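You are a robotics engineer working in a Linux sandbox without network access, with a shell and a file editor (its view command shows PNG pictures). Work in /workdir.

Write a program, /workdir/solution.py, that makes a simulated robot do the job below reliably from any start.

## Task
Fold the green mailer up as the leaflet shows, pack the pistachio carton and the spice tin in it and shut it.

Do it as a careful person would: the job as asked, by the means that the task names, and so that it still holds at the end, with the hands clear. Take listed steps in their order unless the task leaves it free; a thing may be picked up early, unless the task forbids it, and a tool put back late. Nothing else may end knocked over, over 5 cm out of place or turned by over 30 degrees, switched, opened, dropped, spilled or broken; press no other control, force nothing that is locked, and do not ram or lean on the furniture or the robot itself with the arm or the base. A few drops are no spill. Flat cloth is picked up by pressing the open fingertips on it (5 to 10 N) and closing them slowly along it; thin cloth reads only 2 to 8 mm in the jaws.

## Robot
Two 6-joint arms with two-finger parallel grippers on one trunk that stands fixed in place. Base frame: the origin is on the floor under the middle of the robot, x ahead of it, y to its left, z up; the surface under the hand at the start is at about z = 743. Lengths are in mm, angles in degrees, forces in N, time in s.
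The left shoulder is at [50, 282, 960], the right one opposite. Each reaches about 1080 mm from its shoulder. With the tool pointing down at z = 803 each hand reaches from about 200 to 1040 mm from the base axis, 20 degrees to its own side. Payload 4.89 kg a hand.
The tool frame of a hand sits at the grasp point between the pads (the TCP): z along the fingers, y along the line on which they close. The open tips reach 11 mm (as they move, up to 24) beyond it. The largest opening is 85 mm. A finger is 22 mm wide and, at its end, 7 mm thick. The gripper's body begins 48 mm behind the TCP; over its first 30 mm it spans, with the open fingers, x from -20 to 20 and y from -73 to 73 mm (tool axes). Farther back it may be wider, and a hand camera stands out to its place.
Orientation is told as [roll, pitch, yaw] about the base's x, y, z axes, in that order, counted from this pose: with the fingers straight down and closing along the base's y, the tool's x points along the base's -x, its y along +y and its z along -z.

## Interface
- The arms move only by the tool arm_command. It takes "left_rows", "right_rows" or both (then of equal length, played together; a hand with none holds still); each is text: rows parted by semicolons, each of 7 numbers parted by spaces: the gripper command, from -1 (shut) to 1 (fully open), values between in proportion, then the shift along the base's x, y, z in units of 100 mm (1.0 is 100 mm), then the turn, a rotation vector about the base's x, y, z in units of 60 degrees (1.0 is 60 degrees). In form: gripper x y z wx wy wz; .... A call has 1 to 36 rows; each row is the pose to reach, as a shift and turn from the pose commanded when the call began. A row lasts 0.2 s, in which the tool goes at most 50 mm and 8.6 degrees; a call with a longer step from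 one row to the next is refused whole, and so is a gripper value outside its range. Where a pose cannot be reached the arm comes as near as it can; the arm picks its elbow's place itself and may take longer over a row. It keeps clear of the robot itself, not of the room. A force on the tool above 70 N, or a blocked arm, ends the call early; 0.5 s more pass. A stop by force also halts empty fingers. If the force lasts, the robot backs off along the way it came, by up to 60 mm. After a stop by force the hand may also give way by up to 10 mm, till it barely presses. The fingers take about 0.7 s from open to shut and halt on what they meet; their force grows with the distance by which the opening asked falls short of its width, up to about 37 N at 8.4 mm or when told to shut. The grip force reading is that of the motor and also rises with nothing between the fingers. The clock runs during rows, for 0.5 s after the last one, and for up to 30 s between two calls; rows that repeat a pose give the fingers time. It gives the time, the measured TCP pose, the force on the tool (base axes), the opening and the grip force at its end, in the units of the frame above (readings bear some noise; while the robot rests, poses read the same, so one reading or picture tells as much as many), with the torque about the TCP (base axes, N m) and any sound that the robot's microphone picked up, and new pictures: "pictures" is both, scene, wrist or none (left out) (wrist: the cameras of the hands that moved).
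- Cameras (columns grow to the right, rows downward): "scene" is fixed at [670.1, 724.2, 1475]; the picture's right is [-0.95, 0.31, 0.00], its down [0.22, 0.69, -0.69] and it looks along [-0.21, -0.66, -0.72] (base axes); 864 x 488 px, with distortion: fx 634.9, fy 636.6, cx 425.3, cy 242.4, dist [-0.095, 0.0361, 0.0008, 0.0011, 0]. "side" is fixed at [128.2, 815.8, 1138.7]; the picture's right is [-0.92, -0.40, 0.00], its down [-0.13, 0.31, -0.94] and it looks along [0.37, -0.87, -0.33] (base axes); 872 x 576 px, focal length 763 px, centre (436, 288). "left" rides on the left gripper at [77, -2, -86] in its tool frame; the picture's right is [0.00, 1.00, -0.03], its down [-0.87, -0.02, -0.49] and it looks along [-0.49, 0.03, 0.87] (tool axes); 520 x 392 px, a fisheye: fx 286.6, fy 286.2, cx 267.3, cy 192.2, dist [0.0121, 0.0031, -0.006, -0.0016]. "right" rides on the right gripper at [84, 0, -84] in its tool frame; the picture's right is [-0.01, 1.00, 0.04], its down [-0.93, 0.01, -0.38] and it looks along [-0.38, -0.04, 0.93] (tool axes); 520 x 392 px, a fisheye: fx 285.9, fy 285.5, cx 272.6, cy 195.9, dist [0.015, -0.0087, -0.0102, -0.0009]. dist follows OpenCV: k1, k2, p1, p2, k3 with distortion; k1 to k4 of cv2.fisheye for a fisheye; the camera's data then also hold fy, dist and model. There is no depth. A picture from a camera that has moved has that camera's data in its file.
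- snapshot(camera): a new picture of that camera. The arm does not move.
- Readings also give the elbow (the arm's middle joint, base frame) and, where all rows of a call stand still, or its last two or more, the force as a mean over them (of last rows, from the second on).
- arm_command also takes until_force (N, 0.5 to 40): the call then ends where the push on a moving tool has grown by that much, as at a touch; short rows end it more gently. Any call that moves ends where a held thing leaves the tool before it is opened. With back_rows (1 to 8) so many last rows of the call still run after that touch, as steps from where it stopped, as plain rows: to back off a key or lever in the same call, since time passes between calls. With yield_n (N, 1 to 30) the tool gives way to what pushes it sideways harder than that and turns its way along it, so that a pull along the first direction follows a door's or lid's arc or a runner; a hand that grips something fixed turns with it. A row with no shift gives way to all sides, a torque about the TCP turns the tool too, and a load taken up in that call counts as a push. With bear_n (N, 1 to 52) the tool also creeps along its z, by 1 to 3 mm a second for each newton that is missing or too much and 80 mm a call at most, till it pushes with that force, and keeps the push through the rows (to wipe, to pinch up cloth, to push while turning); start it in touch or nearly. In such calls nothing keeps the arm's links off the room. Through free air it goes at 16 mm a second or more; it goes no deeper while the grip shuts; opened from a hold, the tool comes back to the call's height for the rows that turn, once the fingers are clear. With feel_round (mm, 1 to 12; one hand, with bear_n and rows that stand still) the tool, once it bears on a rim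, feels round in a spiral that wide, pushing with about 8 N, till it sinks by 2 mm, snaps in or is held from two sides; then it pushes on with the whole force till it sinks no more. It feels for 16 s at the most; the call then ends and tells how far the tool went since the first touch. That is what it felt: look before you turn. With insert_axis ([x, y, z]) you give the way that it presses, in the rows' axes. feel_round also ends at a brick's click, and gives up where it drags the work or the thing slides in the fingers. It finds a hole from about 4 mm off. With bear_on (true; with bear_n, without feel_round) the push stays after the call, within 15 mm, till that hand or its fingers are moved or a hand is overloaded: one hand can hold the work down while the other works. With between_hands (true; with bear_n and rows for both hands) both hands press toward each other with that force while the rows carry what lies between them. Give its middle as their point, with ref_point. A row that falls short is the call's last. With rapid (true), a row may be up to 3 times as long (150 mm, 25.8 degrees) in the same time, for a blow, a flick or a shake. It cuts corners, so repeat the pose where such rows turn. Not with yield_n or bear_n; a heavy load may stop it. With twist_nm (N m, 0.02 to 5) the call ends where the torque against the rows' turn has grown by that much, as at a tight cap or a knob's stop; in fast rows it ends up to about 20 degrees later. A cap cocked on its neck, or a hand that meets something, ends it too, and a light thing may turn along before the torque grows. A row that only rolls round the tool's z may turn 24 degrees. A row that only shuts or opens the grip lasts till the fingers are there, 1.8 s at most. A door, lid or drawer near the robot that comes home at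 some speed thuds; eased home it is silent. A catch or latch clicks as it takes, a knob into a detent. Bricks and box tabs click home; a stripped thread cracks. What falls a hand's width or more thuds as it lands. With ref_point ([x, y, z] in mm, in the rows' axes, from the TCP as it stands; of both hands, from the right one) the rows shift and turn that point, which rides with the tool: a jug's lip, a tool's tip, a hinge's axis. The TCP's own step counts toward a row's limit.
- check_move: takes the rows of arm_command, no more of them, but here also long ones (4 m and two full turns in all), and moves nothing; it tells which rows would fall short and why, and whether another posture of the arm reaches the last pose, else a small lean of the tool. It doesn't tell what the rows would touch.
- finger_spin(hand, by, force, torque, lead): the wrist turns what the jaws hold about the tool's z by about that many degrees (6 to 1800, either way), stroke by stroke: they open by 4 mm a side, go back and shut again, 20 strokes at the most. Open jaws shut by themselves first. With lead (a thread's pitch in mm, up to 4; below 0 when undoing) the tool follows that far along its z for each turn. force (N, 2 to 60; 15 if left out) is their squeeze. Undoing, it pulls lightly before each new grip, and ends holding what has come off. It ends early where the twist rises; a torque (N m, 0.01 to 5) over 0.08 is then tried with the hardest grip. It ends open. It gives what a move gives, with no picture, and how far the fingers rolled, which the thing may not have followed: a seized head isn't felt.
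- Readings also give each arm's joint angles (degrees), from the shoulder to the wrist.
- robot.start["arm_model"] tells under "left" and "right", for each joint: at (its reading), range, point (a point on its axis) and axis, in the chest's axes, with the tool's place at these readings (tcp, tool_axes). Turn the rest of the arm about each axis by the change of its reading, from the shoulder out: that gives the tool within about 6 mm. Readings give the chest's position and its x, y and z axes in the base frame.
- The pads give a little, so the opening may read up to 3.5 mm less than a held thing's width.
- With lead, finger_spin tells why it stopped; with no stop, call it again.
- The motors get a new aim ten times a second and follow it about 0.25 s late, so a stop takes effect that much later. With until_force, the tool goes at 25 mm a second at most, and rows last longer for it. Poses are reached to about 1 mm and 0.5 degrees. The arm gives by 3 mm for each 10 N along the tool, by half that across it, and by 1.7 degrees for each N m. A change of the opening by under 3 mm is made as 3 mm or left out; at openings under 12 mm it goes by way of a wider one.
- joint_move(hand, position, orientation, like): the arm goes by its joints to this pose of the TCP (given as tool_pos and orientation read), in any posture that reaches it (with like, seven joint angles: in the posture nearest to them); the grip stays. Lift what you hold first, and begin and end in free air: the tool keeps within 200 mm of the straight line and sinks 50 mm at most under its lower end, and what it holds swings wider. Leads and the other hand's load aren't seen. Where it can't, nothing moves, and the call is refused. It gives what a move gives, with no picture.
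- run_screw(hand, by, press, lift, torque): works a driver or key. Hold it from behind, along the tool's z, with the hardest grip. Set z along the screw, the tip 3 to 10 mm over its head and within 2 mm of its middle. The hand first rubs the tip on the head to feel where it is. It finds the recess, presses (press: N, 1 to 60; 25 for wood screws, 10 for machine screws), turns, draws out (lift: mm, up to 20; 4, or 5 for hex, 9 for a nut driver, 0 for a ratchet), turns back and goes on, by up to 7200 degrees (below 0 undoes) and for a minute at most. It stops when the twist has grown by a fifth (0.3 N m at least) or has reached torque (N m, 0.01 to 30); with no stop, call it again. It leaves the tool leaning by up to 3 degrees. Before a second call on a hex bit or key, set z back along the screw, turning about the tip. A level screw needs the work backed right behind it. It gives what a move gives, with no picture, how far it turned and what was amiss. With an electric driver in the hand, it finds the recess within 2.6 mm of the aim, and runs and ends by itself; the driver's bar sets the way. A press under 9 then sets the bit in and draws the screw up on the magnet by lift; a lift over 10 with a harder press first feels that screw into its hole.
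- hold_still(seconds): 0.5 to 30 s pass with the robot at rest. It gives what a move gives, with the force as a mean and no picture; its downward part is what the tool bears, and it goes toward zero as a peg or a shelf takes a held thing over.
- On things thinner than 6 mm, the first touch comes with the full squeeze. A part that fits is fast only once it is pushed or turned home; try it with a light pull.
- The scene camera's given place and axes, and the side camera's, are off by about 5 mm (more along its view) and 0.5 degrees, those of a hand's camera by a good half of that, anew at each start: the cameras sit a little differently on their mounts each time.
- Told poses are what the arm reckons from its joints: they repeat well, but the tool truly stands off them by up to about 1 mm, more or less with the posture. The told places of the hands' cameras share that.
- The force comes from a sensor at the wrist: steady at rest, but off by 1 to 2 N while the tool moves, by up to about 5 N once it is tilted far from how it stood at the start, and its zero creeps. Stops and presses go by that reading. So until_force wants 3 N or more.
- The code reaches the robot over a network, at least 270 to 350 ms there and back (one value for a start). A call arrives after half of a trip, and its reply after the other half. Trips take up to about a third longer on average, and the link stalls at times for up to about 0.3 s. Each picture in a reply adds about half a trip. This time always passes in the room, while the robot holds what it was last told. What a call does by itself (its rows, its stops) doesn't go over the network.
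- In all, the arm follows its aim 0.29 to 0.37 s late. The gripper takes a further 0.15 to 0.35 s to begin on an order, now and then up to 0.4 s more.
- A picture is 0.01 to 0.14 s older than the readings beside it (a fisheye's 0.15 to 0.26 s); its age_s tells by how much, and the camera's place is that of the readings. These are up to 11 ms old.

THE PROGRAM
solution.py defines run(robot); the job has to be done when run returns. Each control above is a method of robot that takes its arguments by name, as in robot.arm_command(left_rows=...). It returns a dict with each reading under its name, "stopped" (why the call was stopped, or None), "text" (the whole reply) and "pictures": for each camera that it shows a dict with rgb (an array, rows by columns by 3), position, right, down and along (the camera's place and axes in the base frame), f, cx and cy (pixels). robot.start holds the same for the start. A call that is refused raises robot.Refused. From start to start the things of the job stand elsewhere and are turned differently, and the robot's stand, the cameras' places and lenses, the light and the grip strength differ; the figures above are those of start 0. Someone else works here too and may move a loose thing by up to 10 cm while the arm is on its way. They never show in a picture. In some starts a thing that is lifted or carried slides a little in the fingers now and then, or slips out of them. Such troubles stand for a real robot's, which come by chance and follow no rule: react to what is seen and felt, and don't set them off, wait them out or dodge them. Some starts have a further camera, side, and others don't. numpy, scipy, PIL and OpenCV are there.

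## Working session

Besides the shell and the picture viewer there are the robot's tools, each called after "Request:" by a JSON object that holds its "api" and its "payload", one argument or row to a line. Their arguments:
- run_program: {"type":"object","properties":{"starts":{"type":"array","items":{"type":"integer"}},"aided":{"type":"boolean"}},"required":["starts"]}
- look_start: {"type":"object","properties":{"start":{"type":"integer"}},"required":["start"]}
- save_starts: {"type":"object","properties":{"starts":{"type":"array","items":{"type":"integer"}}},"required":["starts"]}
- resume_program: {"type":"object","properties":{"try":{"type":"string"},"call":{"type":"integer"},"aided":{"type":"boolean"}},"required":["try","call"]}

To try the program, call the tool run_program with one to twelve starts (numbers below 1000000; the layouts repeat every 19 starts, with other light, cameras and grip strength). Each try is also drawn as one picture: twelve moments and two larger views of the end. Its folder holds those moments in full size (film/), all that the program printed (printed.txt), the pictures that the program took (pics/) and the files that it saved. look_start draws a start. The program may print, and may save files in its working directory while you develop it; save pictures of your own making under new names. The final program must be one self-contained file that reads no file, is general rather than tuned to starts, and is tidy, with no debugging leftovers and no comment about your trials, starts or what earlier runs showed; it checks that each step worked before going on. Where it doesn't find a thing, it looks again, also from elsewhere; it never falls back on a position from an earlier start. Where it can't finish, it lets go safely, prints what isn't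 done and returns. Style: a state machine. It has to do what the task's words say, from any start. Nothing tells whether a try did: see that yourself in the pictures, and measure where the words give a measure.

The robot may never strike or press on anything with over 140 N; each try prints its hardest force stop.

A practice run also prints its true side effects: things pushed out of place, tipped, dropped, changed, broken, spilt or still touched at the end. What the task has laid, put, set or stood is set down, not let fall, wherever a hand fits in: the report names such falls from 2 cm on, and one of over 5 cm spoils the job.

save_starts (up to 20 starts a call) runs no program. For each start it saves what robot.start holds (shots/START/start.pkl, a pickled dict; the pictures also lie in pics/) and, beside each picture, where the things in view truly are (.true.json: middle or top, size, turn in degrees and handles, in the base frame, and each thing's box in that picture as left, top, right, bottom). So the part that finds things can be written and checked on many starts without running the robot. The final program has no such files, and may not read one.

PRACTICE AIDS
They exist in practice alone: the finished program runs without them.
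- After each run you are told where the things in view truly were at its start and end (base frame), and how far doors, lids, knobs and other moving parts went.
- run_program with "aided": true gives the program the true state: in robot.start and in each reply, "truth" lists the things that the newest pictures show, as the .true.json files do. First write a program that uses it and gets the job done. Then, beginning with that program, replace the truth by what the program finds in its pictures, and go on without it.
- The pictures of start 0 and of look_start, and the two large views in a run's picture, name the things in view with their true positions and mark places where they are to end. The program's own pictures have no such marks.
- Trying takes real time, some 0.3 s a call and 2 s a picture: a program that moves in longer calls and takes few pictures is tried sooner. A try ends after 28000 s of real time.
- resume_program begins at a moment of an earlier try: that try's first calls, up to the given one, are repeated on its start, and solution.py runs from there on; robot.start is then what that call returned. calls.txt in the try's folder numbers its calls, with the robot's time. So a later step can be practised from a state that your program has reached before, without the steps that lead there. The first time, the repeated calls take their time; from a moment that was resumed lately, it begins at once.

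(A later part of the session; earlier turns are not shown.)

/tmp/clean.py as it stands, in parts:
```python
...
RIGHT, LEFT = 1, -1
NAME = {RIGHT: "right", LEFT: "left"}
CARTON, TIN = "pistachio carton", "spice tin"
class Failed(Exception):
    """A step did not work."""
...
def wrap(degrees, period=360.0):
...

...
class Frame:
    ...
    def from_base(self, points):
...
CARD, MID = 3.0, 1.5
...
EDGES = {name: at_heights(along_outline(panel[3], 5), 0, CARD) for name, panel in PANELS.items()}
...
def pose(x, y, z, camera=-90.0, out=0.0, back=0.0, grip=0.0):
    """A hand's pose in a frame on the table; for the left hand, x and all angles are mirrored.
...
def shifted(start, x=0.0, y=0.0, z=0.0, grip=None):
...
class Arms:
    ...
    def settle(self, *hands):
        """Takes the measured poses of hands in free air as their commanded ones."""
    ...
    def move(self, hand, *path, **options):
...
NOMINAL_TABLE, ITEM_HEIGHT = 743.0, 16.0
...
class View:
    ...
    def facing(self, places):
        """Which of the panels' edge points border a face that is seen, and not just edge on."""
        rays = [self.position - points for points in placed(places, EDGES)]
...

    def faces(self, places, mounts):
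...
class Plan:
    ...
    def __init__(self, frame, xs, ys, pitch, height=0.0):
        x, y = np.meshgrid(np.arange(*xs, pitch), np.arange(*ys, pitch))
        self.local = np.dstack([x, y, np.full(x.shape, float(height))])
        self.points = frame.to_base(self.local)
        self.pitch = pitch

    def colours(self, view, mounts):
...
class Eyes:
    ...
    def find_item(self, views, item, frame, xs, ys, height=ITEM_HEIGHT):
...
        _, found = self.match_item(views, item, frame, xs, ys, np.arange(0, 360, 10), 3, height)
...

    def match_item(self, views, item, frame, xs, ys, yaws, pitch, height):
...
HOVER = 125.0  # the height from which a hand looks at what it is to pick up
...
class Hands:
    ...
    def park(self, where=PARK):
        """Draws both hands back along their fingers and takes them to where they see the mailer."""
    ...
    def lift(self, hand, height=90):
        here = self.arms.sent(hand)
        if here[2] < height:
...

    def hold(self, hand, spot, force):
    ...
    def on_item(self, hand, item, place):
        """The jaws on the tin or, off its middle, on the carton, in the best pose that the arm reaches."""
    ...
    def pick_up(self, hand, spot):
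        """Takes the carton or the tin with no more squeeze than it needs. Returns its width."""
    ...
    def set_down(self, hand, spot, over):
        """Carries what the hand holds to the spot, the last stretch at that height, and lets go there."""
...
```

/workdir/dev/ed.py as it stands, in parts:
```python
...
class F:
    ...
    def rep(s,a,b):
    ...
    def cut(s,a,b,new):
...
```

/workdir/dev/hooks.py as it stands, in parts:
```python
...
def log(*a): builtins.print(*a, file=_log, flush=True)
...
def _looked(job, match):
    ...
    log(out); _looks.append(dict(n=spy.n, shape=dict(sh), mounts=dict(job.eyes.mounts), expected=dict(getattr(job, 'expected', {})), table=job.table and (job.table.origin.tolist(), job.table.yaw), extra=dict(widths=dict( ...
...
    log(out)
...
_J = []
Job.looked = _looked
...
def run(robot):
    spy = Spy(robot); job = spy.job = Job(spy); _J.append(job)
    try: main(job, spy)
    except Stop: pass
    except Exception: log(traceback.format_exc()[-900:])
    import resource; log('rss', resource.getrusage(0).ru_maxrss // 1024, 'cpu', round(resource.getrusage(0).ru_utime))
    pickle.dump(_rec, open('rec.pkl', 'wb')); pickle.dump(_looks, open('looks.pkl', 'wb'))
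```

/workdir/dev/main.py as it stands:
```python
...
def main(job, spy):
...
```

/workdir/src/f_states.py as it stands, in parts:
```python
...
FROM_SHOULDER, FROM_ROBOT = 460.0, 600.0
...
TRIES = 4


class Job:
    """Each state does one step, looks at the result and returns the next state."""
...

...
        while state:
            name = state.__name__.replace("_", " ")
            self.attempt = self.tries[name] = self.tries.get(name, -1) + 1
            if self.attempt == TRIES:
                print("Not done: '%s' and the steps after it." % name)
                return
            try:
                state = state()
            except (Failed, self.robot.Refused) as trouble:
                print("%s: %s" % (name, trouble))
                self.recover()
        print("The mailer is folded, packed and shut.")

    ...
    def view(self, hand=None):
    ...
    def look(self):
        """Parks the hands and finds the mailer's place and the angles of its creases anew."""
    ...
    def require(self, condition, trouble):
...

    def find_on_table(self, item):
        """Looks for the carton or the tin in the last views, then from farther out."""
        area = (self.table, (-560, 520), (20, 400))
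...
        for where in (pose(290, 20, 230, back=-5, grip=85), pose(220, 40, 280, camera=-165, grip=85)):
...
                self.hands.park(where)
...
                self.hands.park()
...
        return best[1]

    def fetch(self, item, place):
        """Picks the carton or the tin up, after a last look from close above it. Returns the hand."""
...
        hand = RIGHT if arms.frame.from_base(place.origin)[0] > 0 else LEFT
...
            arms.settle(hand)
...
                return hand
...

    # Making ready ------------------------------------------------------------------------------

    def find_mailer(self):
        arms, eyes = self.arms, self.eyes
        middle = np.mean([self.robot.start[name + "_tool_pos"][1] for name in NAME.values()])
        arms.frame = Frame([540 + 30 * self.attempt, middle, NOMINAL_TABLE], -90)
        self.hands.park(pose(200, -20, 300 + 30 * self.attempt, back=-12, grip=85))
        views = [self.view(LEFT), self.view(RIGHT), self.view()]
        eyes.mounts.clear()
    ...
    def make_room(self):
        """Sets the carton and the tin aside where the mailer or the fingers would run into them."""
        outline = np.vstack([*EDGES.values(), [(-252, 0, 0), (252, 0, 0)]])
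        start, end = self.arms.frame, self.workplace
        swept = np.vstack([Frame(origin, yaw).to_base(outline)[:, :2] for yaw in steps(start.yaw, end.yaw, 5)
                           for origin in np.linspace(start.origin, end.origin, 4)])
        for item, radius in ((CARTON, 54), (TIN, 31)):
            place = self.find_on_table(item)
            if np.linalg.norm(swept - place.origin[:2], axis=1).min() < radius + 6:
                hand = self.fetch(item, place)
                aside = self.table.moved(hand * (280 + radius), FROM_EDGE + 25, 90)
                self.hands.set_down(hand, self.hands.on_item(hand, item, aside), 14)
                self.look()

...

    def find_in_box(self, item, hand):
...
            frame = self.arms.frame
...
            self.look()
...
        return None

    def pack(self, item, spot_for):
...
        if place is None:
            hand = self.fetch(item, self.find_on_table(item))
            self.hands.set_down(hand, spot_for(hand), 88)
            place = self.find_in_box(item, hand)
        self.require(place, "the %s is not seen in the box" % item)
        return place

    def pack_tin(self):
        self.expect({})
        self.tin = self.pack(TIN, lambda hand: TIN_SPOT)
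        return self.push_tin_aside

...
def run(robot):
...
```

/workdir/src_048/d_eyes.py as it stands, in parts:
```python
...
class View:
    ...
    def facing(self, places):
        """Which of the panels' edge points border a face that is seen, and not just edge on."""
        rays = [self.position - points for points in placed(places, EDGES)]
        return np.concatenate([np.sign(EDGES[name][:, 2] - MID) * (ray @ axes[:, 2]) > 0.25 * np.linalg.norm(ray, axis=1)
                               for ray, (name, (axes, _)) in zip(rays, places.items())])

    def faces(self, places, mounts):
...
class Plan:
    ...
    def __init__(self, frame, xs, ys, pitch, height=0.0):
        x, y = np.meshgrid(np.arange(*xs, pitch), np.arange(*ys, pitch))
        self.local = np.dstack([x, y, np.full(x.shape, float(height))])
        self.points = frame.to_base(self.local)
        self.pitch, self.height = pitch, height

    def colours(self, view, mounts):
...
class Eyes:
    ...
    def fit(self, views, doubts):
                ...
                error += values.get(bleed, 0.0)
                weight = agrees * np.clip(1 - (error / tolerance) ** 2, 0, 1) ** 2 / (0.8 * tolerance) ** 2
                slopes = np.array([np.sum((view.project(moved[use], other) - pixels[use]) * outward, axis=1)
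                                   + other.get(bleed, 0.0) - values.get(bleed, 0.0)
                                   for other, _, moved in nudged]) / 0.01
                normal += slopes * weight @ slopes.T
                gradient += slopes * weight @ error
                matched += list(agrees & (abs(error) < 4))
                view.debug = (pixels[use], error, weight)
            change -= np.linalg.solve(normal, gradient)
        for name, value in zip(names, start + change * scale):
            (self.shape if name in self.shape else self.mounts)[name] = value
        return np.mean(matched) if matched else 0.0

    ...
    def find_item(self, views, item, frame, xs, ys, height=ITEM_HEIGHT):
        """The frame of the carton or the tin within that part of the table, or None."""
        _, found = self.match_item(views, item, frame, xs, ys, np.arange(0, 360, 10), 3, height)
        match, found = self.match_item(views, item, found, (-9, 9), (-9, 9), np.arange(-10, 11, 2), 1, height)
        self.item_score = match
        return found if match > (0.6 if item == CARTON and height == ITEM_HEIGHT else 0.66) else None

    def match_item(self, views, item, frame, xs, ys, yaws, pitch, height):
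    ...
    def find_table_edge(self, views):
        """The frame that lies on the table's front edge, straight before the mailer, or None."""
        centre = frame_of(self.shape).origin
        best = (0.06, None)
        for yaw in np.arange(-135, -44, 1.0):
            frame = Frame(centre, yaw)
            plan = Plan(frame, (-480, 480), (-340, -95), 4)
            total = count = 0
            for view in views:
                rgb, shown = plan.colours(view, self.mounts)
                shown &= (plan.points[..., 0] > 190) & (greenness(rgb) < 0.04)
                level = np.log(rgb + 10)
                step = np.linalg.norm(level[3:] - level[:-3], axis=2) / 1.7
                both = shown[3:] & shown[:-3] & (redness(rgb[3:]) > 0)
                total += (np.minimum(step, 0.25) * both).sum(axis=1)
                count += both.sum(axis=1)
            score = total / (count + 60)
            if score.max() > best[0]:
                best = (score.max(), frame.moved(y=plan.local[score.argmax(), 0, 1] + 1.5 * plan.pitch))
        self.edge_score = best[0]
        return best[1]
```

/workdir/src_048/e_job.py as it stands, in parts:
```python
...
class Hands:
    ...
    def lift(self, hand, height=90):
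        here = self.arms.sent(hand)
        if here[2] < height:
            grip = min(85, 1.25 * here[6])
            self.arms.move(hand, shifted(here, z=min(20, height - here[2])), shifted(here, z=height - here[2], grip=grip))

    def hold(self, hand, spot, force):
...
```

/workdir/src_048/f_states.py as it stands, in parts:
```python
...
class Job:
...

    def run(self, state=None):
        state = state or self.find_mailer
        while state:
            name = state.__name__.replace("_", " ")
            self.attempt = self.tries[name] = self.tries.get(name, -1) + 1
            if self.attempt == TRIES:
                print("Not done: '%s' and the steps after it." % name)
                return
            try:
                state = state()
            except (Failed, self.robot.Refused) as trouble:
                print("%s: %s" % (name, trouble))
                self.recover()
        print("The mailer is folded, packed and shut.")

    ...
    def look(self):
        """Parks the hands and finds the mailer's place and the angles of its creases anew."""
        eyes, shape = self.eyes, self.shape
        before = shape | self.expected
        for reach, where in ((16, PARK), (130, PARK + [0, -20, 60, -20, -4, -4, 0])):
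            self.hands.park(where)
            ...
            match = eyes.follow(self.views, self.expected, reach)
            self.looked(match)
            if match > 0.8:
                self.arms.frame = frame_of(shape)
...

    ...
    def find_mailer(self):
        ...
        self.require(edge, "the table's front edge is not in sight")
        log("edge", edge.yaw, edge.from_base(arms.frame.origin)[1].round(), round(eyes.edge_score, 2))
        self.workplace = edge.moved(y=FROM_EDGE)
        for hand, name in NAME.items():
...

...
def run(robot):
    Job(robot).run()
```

```bash
cd /workdir && cat mk full dev/hooks.py dev/main.py dev/res.py dev/logs.sh; ls runs 2>/dev/null | tail -3; ls
```

```text
#!/bin/bash
cd /workdir; cat src/[a-y]_*.py dev/hooks.py dev/main.py > solution.py; python3 -m py_compile solution.py
#!/bin/bash
cd /workdir; printf 'DEV = dict(troubles=%s)\ndef main(job, spy):\n    job.run()\n' ${1:-0} > dev/main.py; ./mk
# ---- dev hooks
import sys, pickle, builtins, re, traceback
np.set_printoptions(suppress=True, linewidth=200)
_log = open('log.txt', 'w'); _rec = []
def log(*a): builtins.print(*a, file=_log, flush=True)
SHORT = {'front wall':'F','back wall':'B','lid':'Lid','tuck flap':'T','left lid wing':'WL','right lid wing':'WR','left front ear':'eFL','right front ear':'eFR','left back ear':'eBL','right back ear':'eBR','left outer wall':'oL','left wall top':'tL','left inner wall':'iL','right outer wall':'oR','right wall top':'tR','right inner wall':'iR'}
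class Spy:
    def __init__(s, robot):
        s.r = robot; s.start = robot.start; s.Refused = robot.Refused; s.job = None; s.T = {}; s.n = 0; s.take(robot.start)
    def take(s, rep):
        s.now = {o['name'].replace('green mailer ', ''): o for o in rep.get('truth') or []}; s.T.update(s.now)
    def __getattr__(s, name):
        def call(**kw):
            rep = getattr(s.r, name)(**kw); s.take(rep); s.n += 1
            f = sys._getframe(1); tags = []
            while f:
                if f.f_code.co_name not in ('move', 'move_both', 'run', 'main', '<lambda>') and f.f_globals is globals(): tags.append(f.f_code.co_name)
                f = f.f_back
            a = s.job.arms
            for l in rep['text'].split('\n'):
                if 'out of reach' in l: log('@%d' % s.n, tags[:1], l[:5], l[50:190])
            _rec.append(dict(n=s.n, call=name, tag='<'.join(tags[:2]), hands=[h for h in NAME if NAME[h] + '_rows' in kw], frame=(a.frame.origin.copy(), a.frame.yaw), cam=kw.get('camera'), truth=s.now,
                rep={k: v for k, v in rep.items() if k not in ('pictures', 'truth')}))
            return rep
        return call
def true_frame(spy, z=None):
    T = spy.now; m = T['green mailer']
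    src = [(0, 0)]; dst = [m['centre'][:2]]
    for n, p in (('front wall', (0, -56.5)), ('back wall', (0, 56.5)), ('left outer wall', (-93.2, 0)), ('right outer wall', (93.2, 0))):
        if n in T: src.append(p); dst.append(T[n]['pivot'][:2])
    src = np.array(src, float); dst = np.array(dst); yaw = m['yaw']
    if len(src) > 2:
        a = (src - src.mean(0)) @ [1, 1j]; b = (dst - dst.mean(0)) @ [1, 1j]
        yaw = (yaw + 2 * np.degrees(np.angle((b * a.conj()).sum()))) / 3
    o = (dst - src @ turn(Z, yaw)[:2, :2].T).mean(0)
    return Frame([*o, m['foot_top_z'][0] - .3 if z is None else z], yaw)
MINE = {'floor':'tip','front':'F','back':'B','lid':'Lid','flap':'T', **{n+' '+k: v+n[0].upper() for n in ('left','right') for k,v in (('front ear','eF'),('back ear','eB'),('wing','W'),('outer','o'),('top','t'),('inner','i'))}}
class Stop(BaseException): pass
def print(*a):
    log('@%d !!' % len(_rec), *a)
    if not re.search('came down on|left the tool|jaws are empty|not follow|under the hand', str(a)): _bad.append(a)
    if len(_bad) > DEV.get('troubles', 0): raise Stop
_bad = []; _looks = []
def _looked(job, match):
    spy = job.robot; sh = job.shape; out = '@%d %s m%.2f' % (spy.n, list(job.tries)[-1] if job.tries else '', match)
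    T = {}
    for r in _rec[-2:]: T.update(r['truth'])
    if 'green mailer' in T:
        spy.now = T; t = true_frame(spy); e = t.from_base(frame_of(sh).origin)
        out += ' err %.1f %.1f %.1f y%.1f' % (*e, sh['yaw'] - t.yaw)
    A = {SHORT[n]: o['now'] for n, o in T.items() if n in SHORT}
    for n, k in MINE.items():
        if k in A and abs(A[k] - sh[n]) > 3: out += ' %s=%.0f(%.0f!)' % (k, sh[n], A[k])
        elif n in getattr(job, 'expected', {}): out += ' %s=%.0f%s' % (k, sh[n], '' if k in A or not A else '?')
    log(out); _looks.append(dict(n=spy.n, shape=dict(sh), mounts=dict(job.eyes.mounts), expected=dict(getattr(job, 'expected', {})), table=job.table and (job.table.origin.tolist(), job.table.yaw), extra=dict(widths=dict(job.widths), tin=job.tin), fixed=set(job.eyes.fixed), clicks=job.arms.clicks, work=job.workplace and (job.workplace.origin.tolist(), job.workplace.yaw)))
def _found(job, item, place):
    o = job.robot.T.get(item); out = '  %s %.2f' % (item[:5], job.eyes.item_score)
    if place: out += ' at %s' % job.arms.frame.from_base(place.origin)[:2].round()
    if o and place: out += ' err %s %.0f' % ((place.origin - o['centre'])[:2].round(), wrap(place.yaw - o['yaw']) * (item == CARTON))
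    log(out)
Job.looked = _looked; Job.found = _found
def run(robot):
    spy = Spy(robot); job = spy.job = Job(spy)
    try: main(job, spy)
    except Stop: pass
    except Exception: log(traceback.format_exc()[-900:])
    import resource; log('rss', resource.getrusage(0).ru_maxrss // 1024, 'cpu', round(resource.getrusage(0).ru_utime))
    pickle.dump(_rec, open('rec.pkl', 'wb')); pickle.dump(_looks, open('looks.pkl', 'wb'))
DEV = dict(troubles=3)
def main(job, spy):
    job.run()
"""res.py RUN CALL 'python body' [troubles] -> writes dev/main.py that restores the estimate and runs body"""
import sys,pickle; sys.path.insert(0,'/workdir/dev'); import show
d=show.rundir(sys.argv[1]); looks=pickle.load(open(d+'/looks.pkl','rb')); rec=pickle.load(open(d+'/rec.pkl','rb'))
n=int(sys.argv[2]); off=len([l for l in open(d+'/calls.txt') if l[0].isdigit()])-len(rec)
l=[l for l in looks if l['n']<=n][-1]; w=l['work'] or looks[-1]['work']; w1=[k for k in looks if k['work']][0]['work']; fl=lambda D:{k:round(float(v),3) for k,v in D.items()}
open('/workdir/dev/main.py','w').write('''DEV = dict(troubles=%s)
def main(job, spy):
    arms, hands = job.arms, job.hands
    job.shape.update(%r); job.eyes.mounts.update(%r); job.expected = %r; job.workplace = Frame(*%r); job.table = %s; job.__dict__.update(%r); job.eyes.fixed = set(%r); arms.clicks = %d; arms.frame = frame_of(job.shape); job.looked(1)
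    %s
'''%(sys.argv[4] if len(sys.argv)>4 else 0,fl(l['shape']),fl(l['mounts']),l['expected'],w,'Frame(*%r)'%(looks[-1]['table'],) if 'table' in looks[-1] else 'Frame(*%r).moved(y=-152)'%(w1,),l.get('extra',{}),sorted(l.get('fixed',[])),l.get('clicks',2*(l['shape']['left top']>70)+2*(l['shape']['right top']>70)),sys.argv[3].strip().replace('\n','\n    ')))
print('resume',d,'call',n+off)
#!/bin/bash
# logs.sh N : logs of the last N runs
cd /workdir; for d in $(ls -d runs/* | tail -${1:-1}); do echo "== $d"; cat $d/log.txt | cut -c1-230 | tail -${2:-40}; done
048_start4
048_start6
048_start7
__pycache__
dev
full
last
mk
pics
runs
shots
solution.py
src
src_042
src_047
src_048
start0
v
```

```bash
cd /workdir && diff -rq src src_048; cat dev/ed.py; grep -n "debug\|item_score\|edge_score" dev/*.py | cut -c1-120
python3 - <<'EOF'
import sys; sys.path.insert(0,'dev')
from ed import *
with F('d') as f:
    f.rep("                view.debug = (pixels[use], error, weight)\n", "")
    f.rep("        self.pitch, self.height = pitch, height\n", "        self.pitch = pitch\n")
    f.rep("        self.edge_score = best[0]\n", "")
    f.rep('''        """The frame of the carton or the tin within that part of the table, or None."""''',
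          '''        """The best match, up to 1, for the carton or the tin within that part of the table, and its frame."""''')
    f.rep('''        match, found = self.match_item(views, item, found, (-9, 9), (-9, 9), np.arange(-10, 11, 2), 1, height)
        self.item_score = match
        return found if match > (0.6 if item == CARTON and height == ITEM_HEIGHT else 0.66) else None
''','''        return self.match_item(views, item, found, (-9, 9), (-9, 9), np.arange(-10, 11, 2), 1, height)
''')
    f.rep('''        return np.concatenate([np.sign(EDGES[name][:, 2] - MID) * (ray @ axes[:, 2]) > 0.25 * np.linalg.norm(ray, axis=1)
                               for ray, (name, (axes, _)) in zip(rays, places.items())])
''','''        return np.concatenate([np.sign(EDGES[name][:, 2] - MID) * (ray @ axes[:, 2]) / np.linalg.norm(ray, axis=1)
                               for ray, (name, (axes, _)) in zip(rays, places.items())]) > 0.25
''')
with F('e') as f:
    f.rep('''            grip = min(85, 1.25 * here[6])
            self.arms.move(hand, shifted(here, z=min(20, height - here[2])), shifted(here, z=height - here[2], grip=grip))
''','''            rise = height - here[2]
            self.arms.move(hand, shifted(here, z=min(20, rise)), shifted(here, z=rise, grip=min(85, 1.25 * here[6])))
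''')
with F('f') as f:
    f.rep("TRIES = 4\n", "SURE, LIKELY = 0.66, 0.53  # how well the look of the carton or the tin matches\nTRIES = 4\n")
    f.rep('''    def run(self, state=None):
        state = state or self.find_mailer
''','''    def run(self, state):
''')
    f.rep("    Job(robot).run()", "    job = Job(robot)\n    job.run(job.find_mailer)")
    f.rep("            self.looked(match)\n", "")
    f.rep("        self.looked(match)\n", "")
    f.rep('''        log("edge", edge.yaw, edge.from_base(arms.frame.origin)[1].round(), round(eyes.edge_score, 2))\n''', "")
    f.cut("    def find_on_table(self, item):", "    # Making ready", '''    def find_on_table(self, item):
        """Looks for the carton or the tin in the last views, then from farther out."""
        area = (self.table, (-560, 520), (20, 400))
        best = self.eyes.find_item(self.views, item, *area) if self.attempt < 2 else (0.0, None)
        for where in (pose(290, 20, 230, back=-5, grip=85), pose(220, 40, 280, camera=-165, grip=85)):
            if best[0] < SURE:
                self.hands.park(where)
                sighting = self.eyes.find_item([self.view(hand) for hand in NAME], item, *area)
                best = sighting if sighting[0] > best[0] else best
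                self.hands.park()
        self.require(best[0] > LIKELY, "the %s is not in sight" % item)
        return best[1]

    def fetch(self, item, place):
        """Picks the carton or the tin up, after a last look from close above it. Returns the hand."""
        arms, hands = self.arms, self.hands
        hand = RIGHT if arms.frame.from_base(place.origin)[0] > 0 else LEFT
        for x, y, needed in ((0, 0, SURE), (40, 0, SURE), (10, -45, SURE), (0, 0, LIKELY)):
            arms.move(hand, shifted(hands.on_item(hand, item, place), x, y, HOVER, grip=85), leeway=50)
            arms.settle(hand)
            match, seen = self.eyes.find_item([self.view(hand)], item, place, (-190, 190), (-190, 190))
            if match > needed and np.linalg.norm(seen.origin - place.origin) < 25:
                self.widths[item] = hands.pick_up(hand, hands.on_item(hand, item, seen))
                return hand
            place = seen if match > LIKELY else place
        raise Failed("the %s is not under the hand" % item)

''')
    f.rep('''            place = self.find_on_table(item)
            self.require(place, "the %s is not in sight" % item)
''','''            place = self.find_on_table(item)
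''')
    f.cut("    def find_in_box(self, item, hand):", "    def pack_tin", '''    def find_in_box(self, item, hand):
        """Looks into the box from above, if need be with both hands. Returns the item's x and y in it, or None."""
        for side in (hand, -hand):
            self.arms.move(side, pose(5, -12, 135, grip=85))
            self.arms.settle(side)
            frame = self.arms.frame
            match, place = self.eyes.find_item([self.view(side)], item, frame, (-62, 62), (-32, 32), ITEM_HEIGHT + CARD)
            self.look()
            if match > SURE:
                return frame.from_base(place.origin)[:2].tolist()
        return None

    def pack(self, item, spot_for):
        place = self.find_in_box(item, LEFT) if self.attempt and item in self.widths else None
        if place is None:
            hand = self.fetch(item, self.find_on_table(item))
            self.hands.set_down(hand, spot_for(hand), 88)
            place = self.find_in_box(item, hand)
        self.require(place, "the %s is not seen in the box" % item)
        return place

''')
s=open('dev/hooks.py').read()
a=s.index("def _found("); b=s.index("def run(robot):")
s=s[:a]+'''def _found(job, item, match, place):
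    o = job.robot.T.get(item); out = '  %s %.2f at %s' % (item[:5], match, job.arms.frame.from_base(place.origin)[:2].round())
    if o: out += ' err %s %.0f' % ((place.origin - o['centre'])[:2].round(), wrap(place.yaw - o['yaw']) * (item == CARTON))
    log(out)
def _wrap(name, after):
    old = getattr(Eyes, name)
    def new(self, *a):
        r = old(self, *a); after(r, *a); return r
    setattr(Eyes, name, new)
_J = []
Job.looked = _looked
_wrap('follow', lambda r, *a: _looked(_J[0], r))
_wrap('calibrate', lambda r, v, d: d < 1 and _looked(_J[0], r))
_wrap('find_item', lambda r, v, item, *a: _found(_J[0], item, *r))
_wrap('find_table_edge', lambda r, v: r and log('edge', r.yaw, r.from_base(_J[0].arms.frame.origin)[1].round()))
'''+s[b:].replace("job = spy.job = Job(spy)","job = spy.job = Job(spy); _J.append(job)")
open('dev/hooks.py','w').write(s)
EOF
sed -i 's/job.run()/job.run(job.find_mailer)/' full; ./full 3; cat src/[a-y]_*.py > /tmp/clean.py; python3 dev/lint.py /tmp/clean.py; sed -n 70,105p src/f_states.py
```

```text
"""from ed import *; with F('e') as f: f.rep(a,b); f.cut(start,end,new)"""
import glob
class F:
    def __init__(s,k): s.p=glob.glob('/workdir/src/%s_*.py'%k)[0] if len(k)==1 else k
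    def __enter__(s): s.s=open(s.p).read(); return s
    def rep(s,a,b):
        assert s.s.count(a)==1,(s.s.count(a),a); s.s=s.s.replace(a,b)
    def cut(s,a,b,new):
        i=s.s.index(a); j=s.s.index(b,i); s.s=s.s[:i]+new+s.s[j:]
    def __exit__(s,t,*a):
        if not t: open(s.p,'w').write(s.s)
dev/boxed.py:11:            out+=' | %s %s %.2f %s'%(it[:5],'in ' if inside else 'out',e.item_score,p and (fr.from_base(
dev/hooks.py:57:    o = job.robot.T.get(item); out = '  %s %.2f' % (item[:5], job.eyes.item_score)
dev/t2.py:8:            f=e.find_item(grp,it,ed,(-600,520),(-190,250)); out+=' | %.2f %s'%(e.item_score,f and np.round(f
dev/vis.py:13:    if hasattr(v,'debug'):
dev/vis.py:14:        for p,er,w in zip(*v.debug): cv2.circle(im,tuple(np.round(p).astype(int)),2,(0,0,255) if w>0 else 
unused globals {'at_heights', 'along_outline'}
long lines []
            shape.update(before)
            match = eyes.follow(self.views, self.expected, reach)
            if match > 0.8:
                self.arms.frame = frame_of(shape)
                return
        shape.update(before)
        raise Failed("the mailer is not seen as expected")

    def require(self, condition, trouble):
        if not condition:
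            raise Failed(trouble)

    def find_on_table(self, item):
        """Looks for the carton or the tin in the last views, then from farther out."""
        area = (self.table, (-560, 520), (20, 400))
        best = self.eyes.find_item(self.views, item, *area) if self.attempt < 2 else (0.0, None)
        for where in (pose(290, 20, 230, back=-5, grip=85), pose(220, 40, 280, camera=-165, grip=85)):
            if best[0] < SURE:
                self.hands.park(where)
                sighting = self.eyes.find_item([self.view(hand) for hand in NAME], item, *area)
                best = sighting if sighting[0] > best[0] else best
                self.hands.park()
        self.require(best[0] > LIKELY, "the %s is not in sight" % item)
        return best[1]

    def fetch(self, item, place):
        """Picks the carton or the tin up, after a last look from close above it. Returns the hand."""
        arms, hands = self.arms, self.hands
        hand = RIGHT if arms.frame.from_base(place.origin)[0] > 0 else LEFT
        for x, y, needed in ((0, 0, SURE), (40, 0, SURE), (10, -45, SURE), (0, 0, LIKELY)):
            arms.move(hand, shifted(hands.on_item(hand, item, place), x, y, HOVER, grip=85), leeway=50)
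            arms.settle(hand)
            match, seen = self.eyes.find_item([self.view(hand)], item, place, (-190, 190), (-190, 190))
            if match > needed and np.linalg.norm(seen.origin - place.origin) < 25:
                self.widths[item] = hands.pick_up(hand, hands.on_item(hand, item, seen))
                return hand
```

```bash
cd /workdir && ./full 3 && tail -4 solution.py && grep -c "SURE" solution.py
```

```text
    pickle.dump(_rec, open('rec.pkl', 'wb')); pickle.dump(_looks, open('looks.pkl', 'wb'))
DEV = dict(troubles=3)
def main(job, spy):
    job.run(job.find_mailer)
4
```

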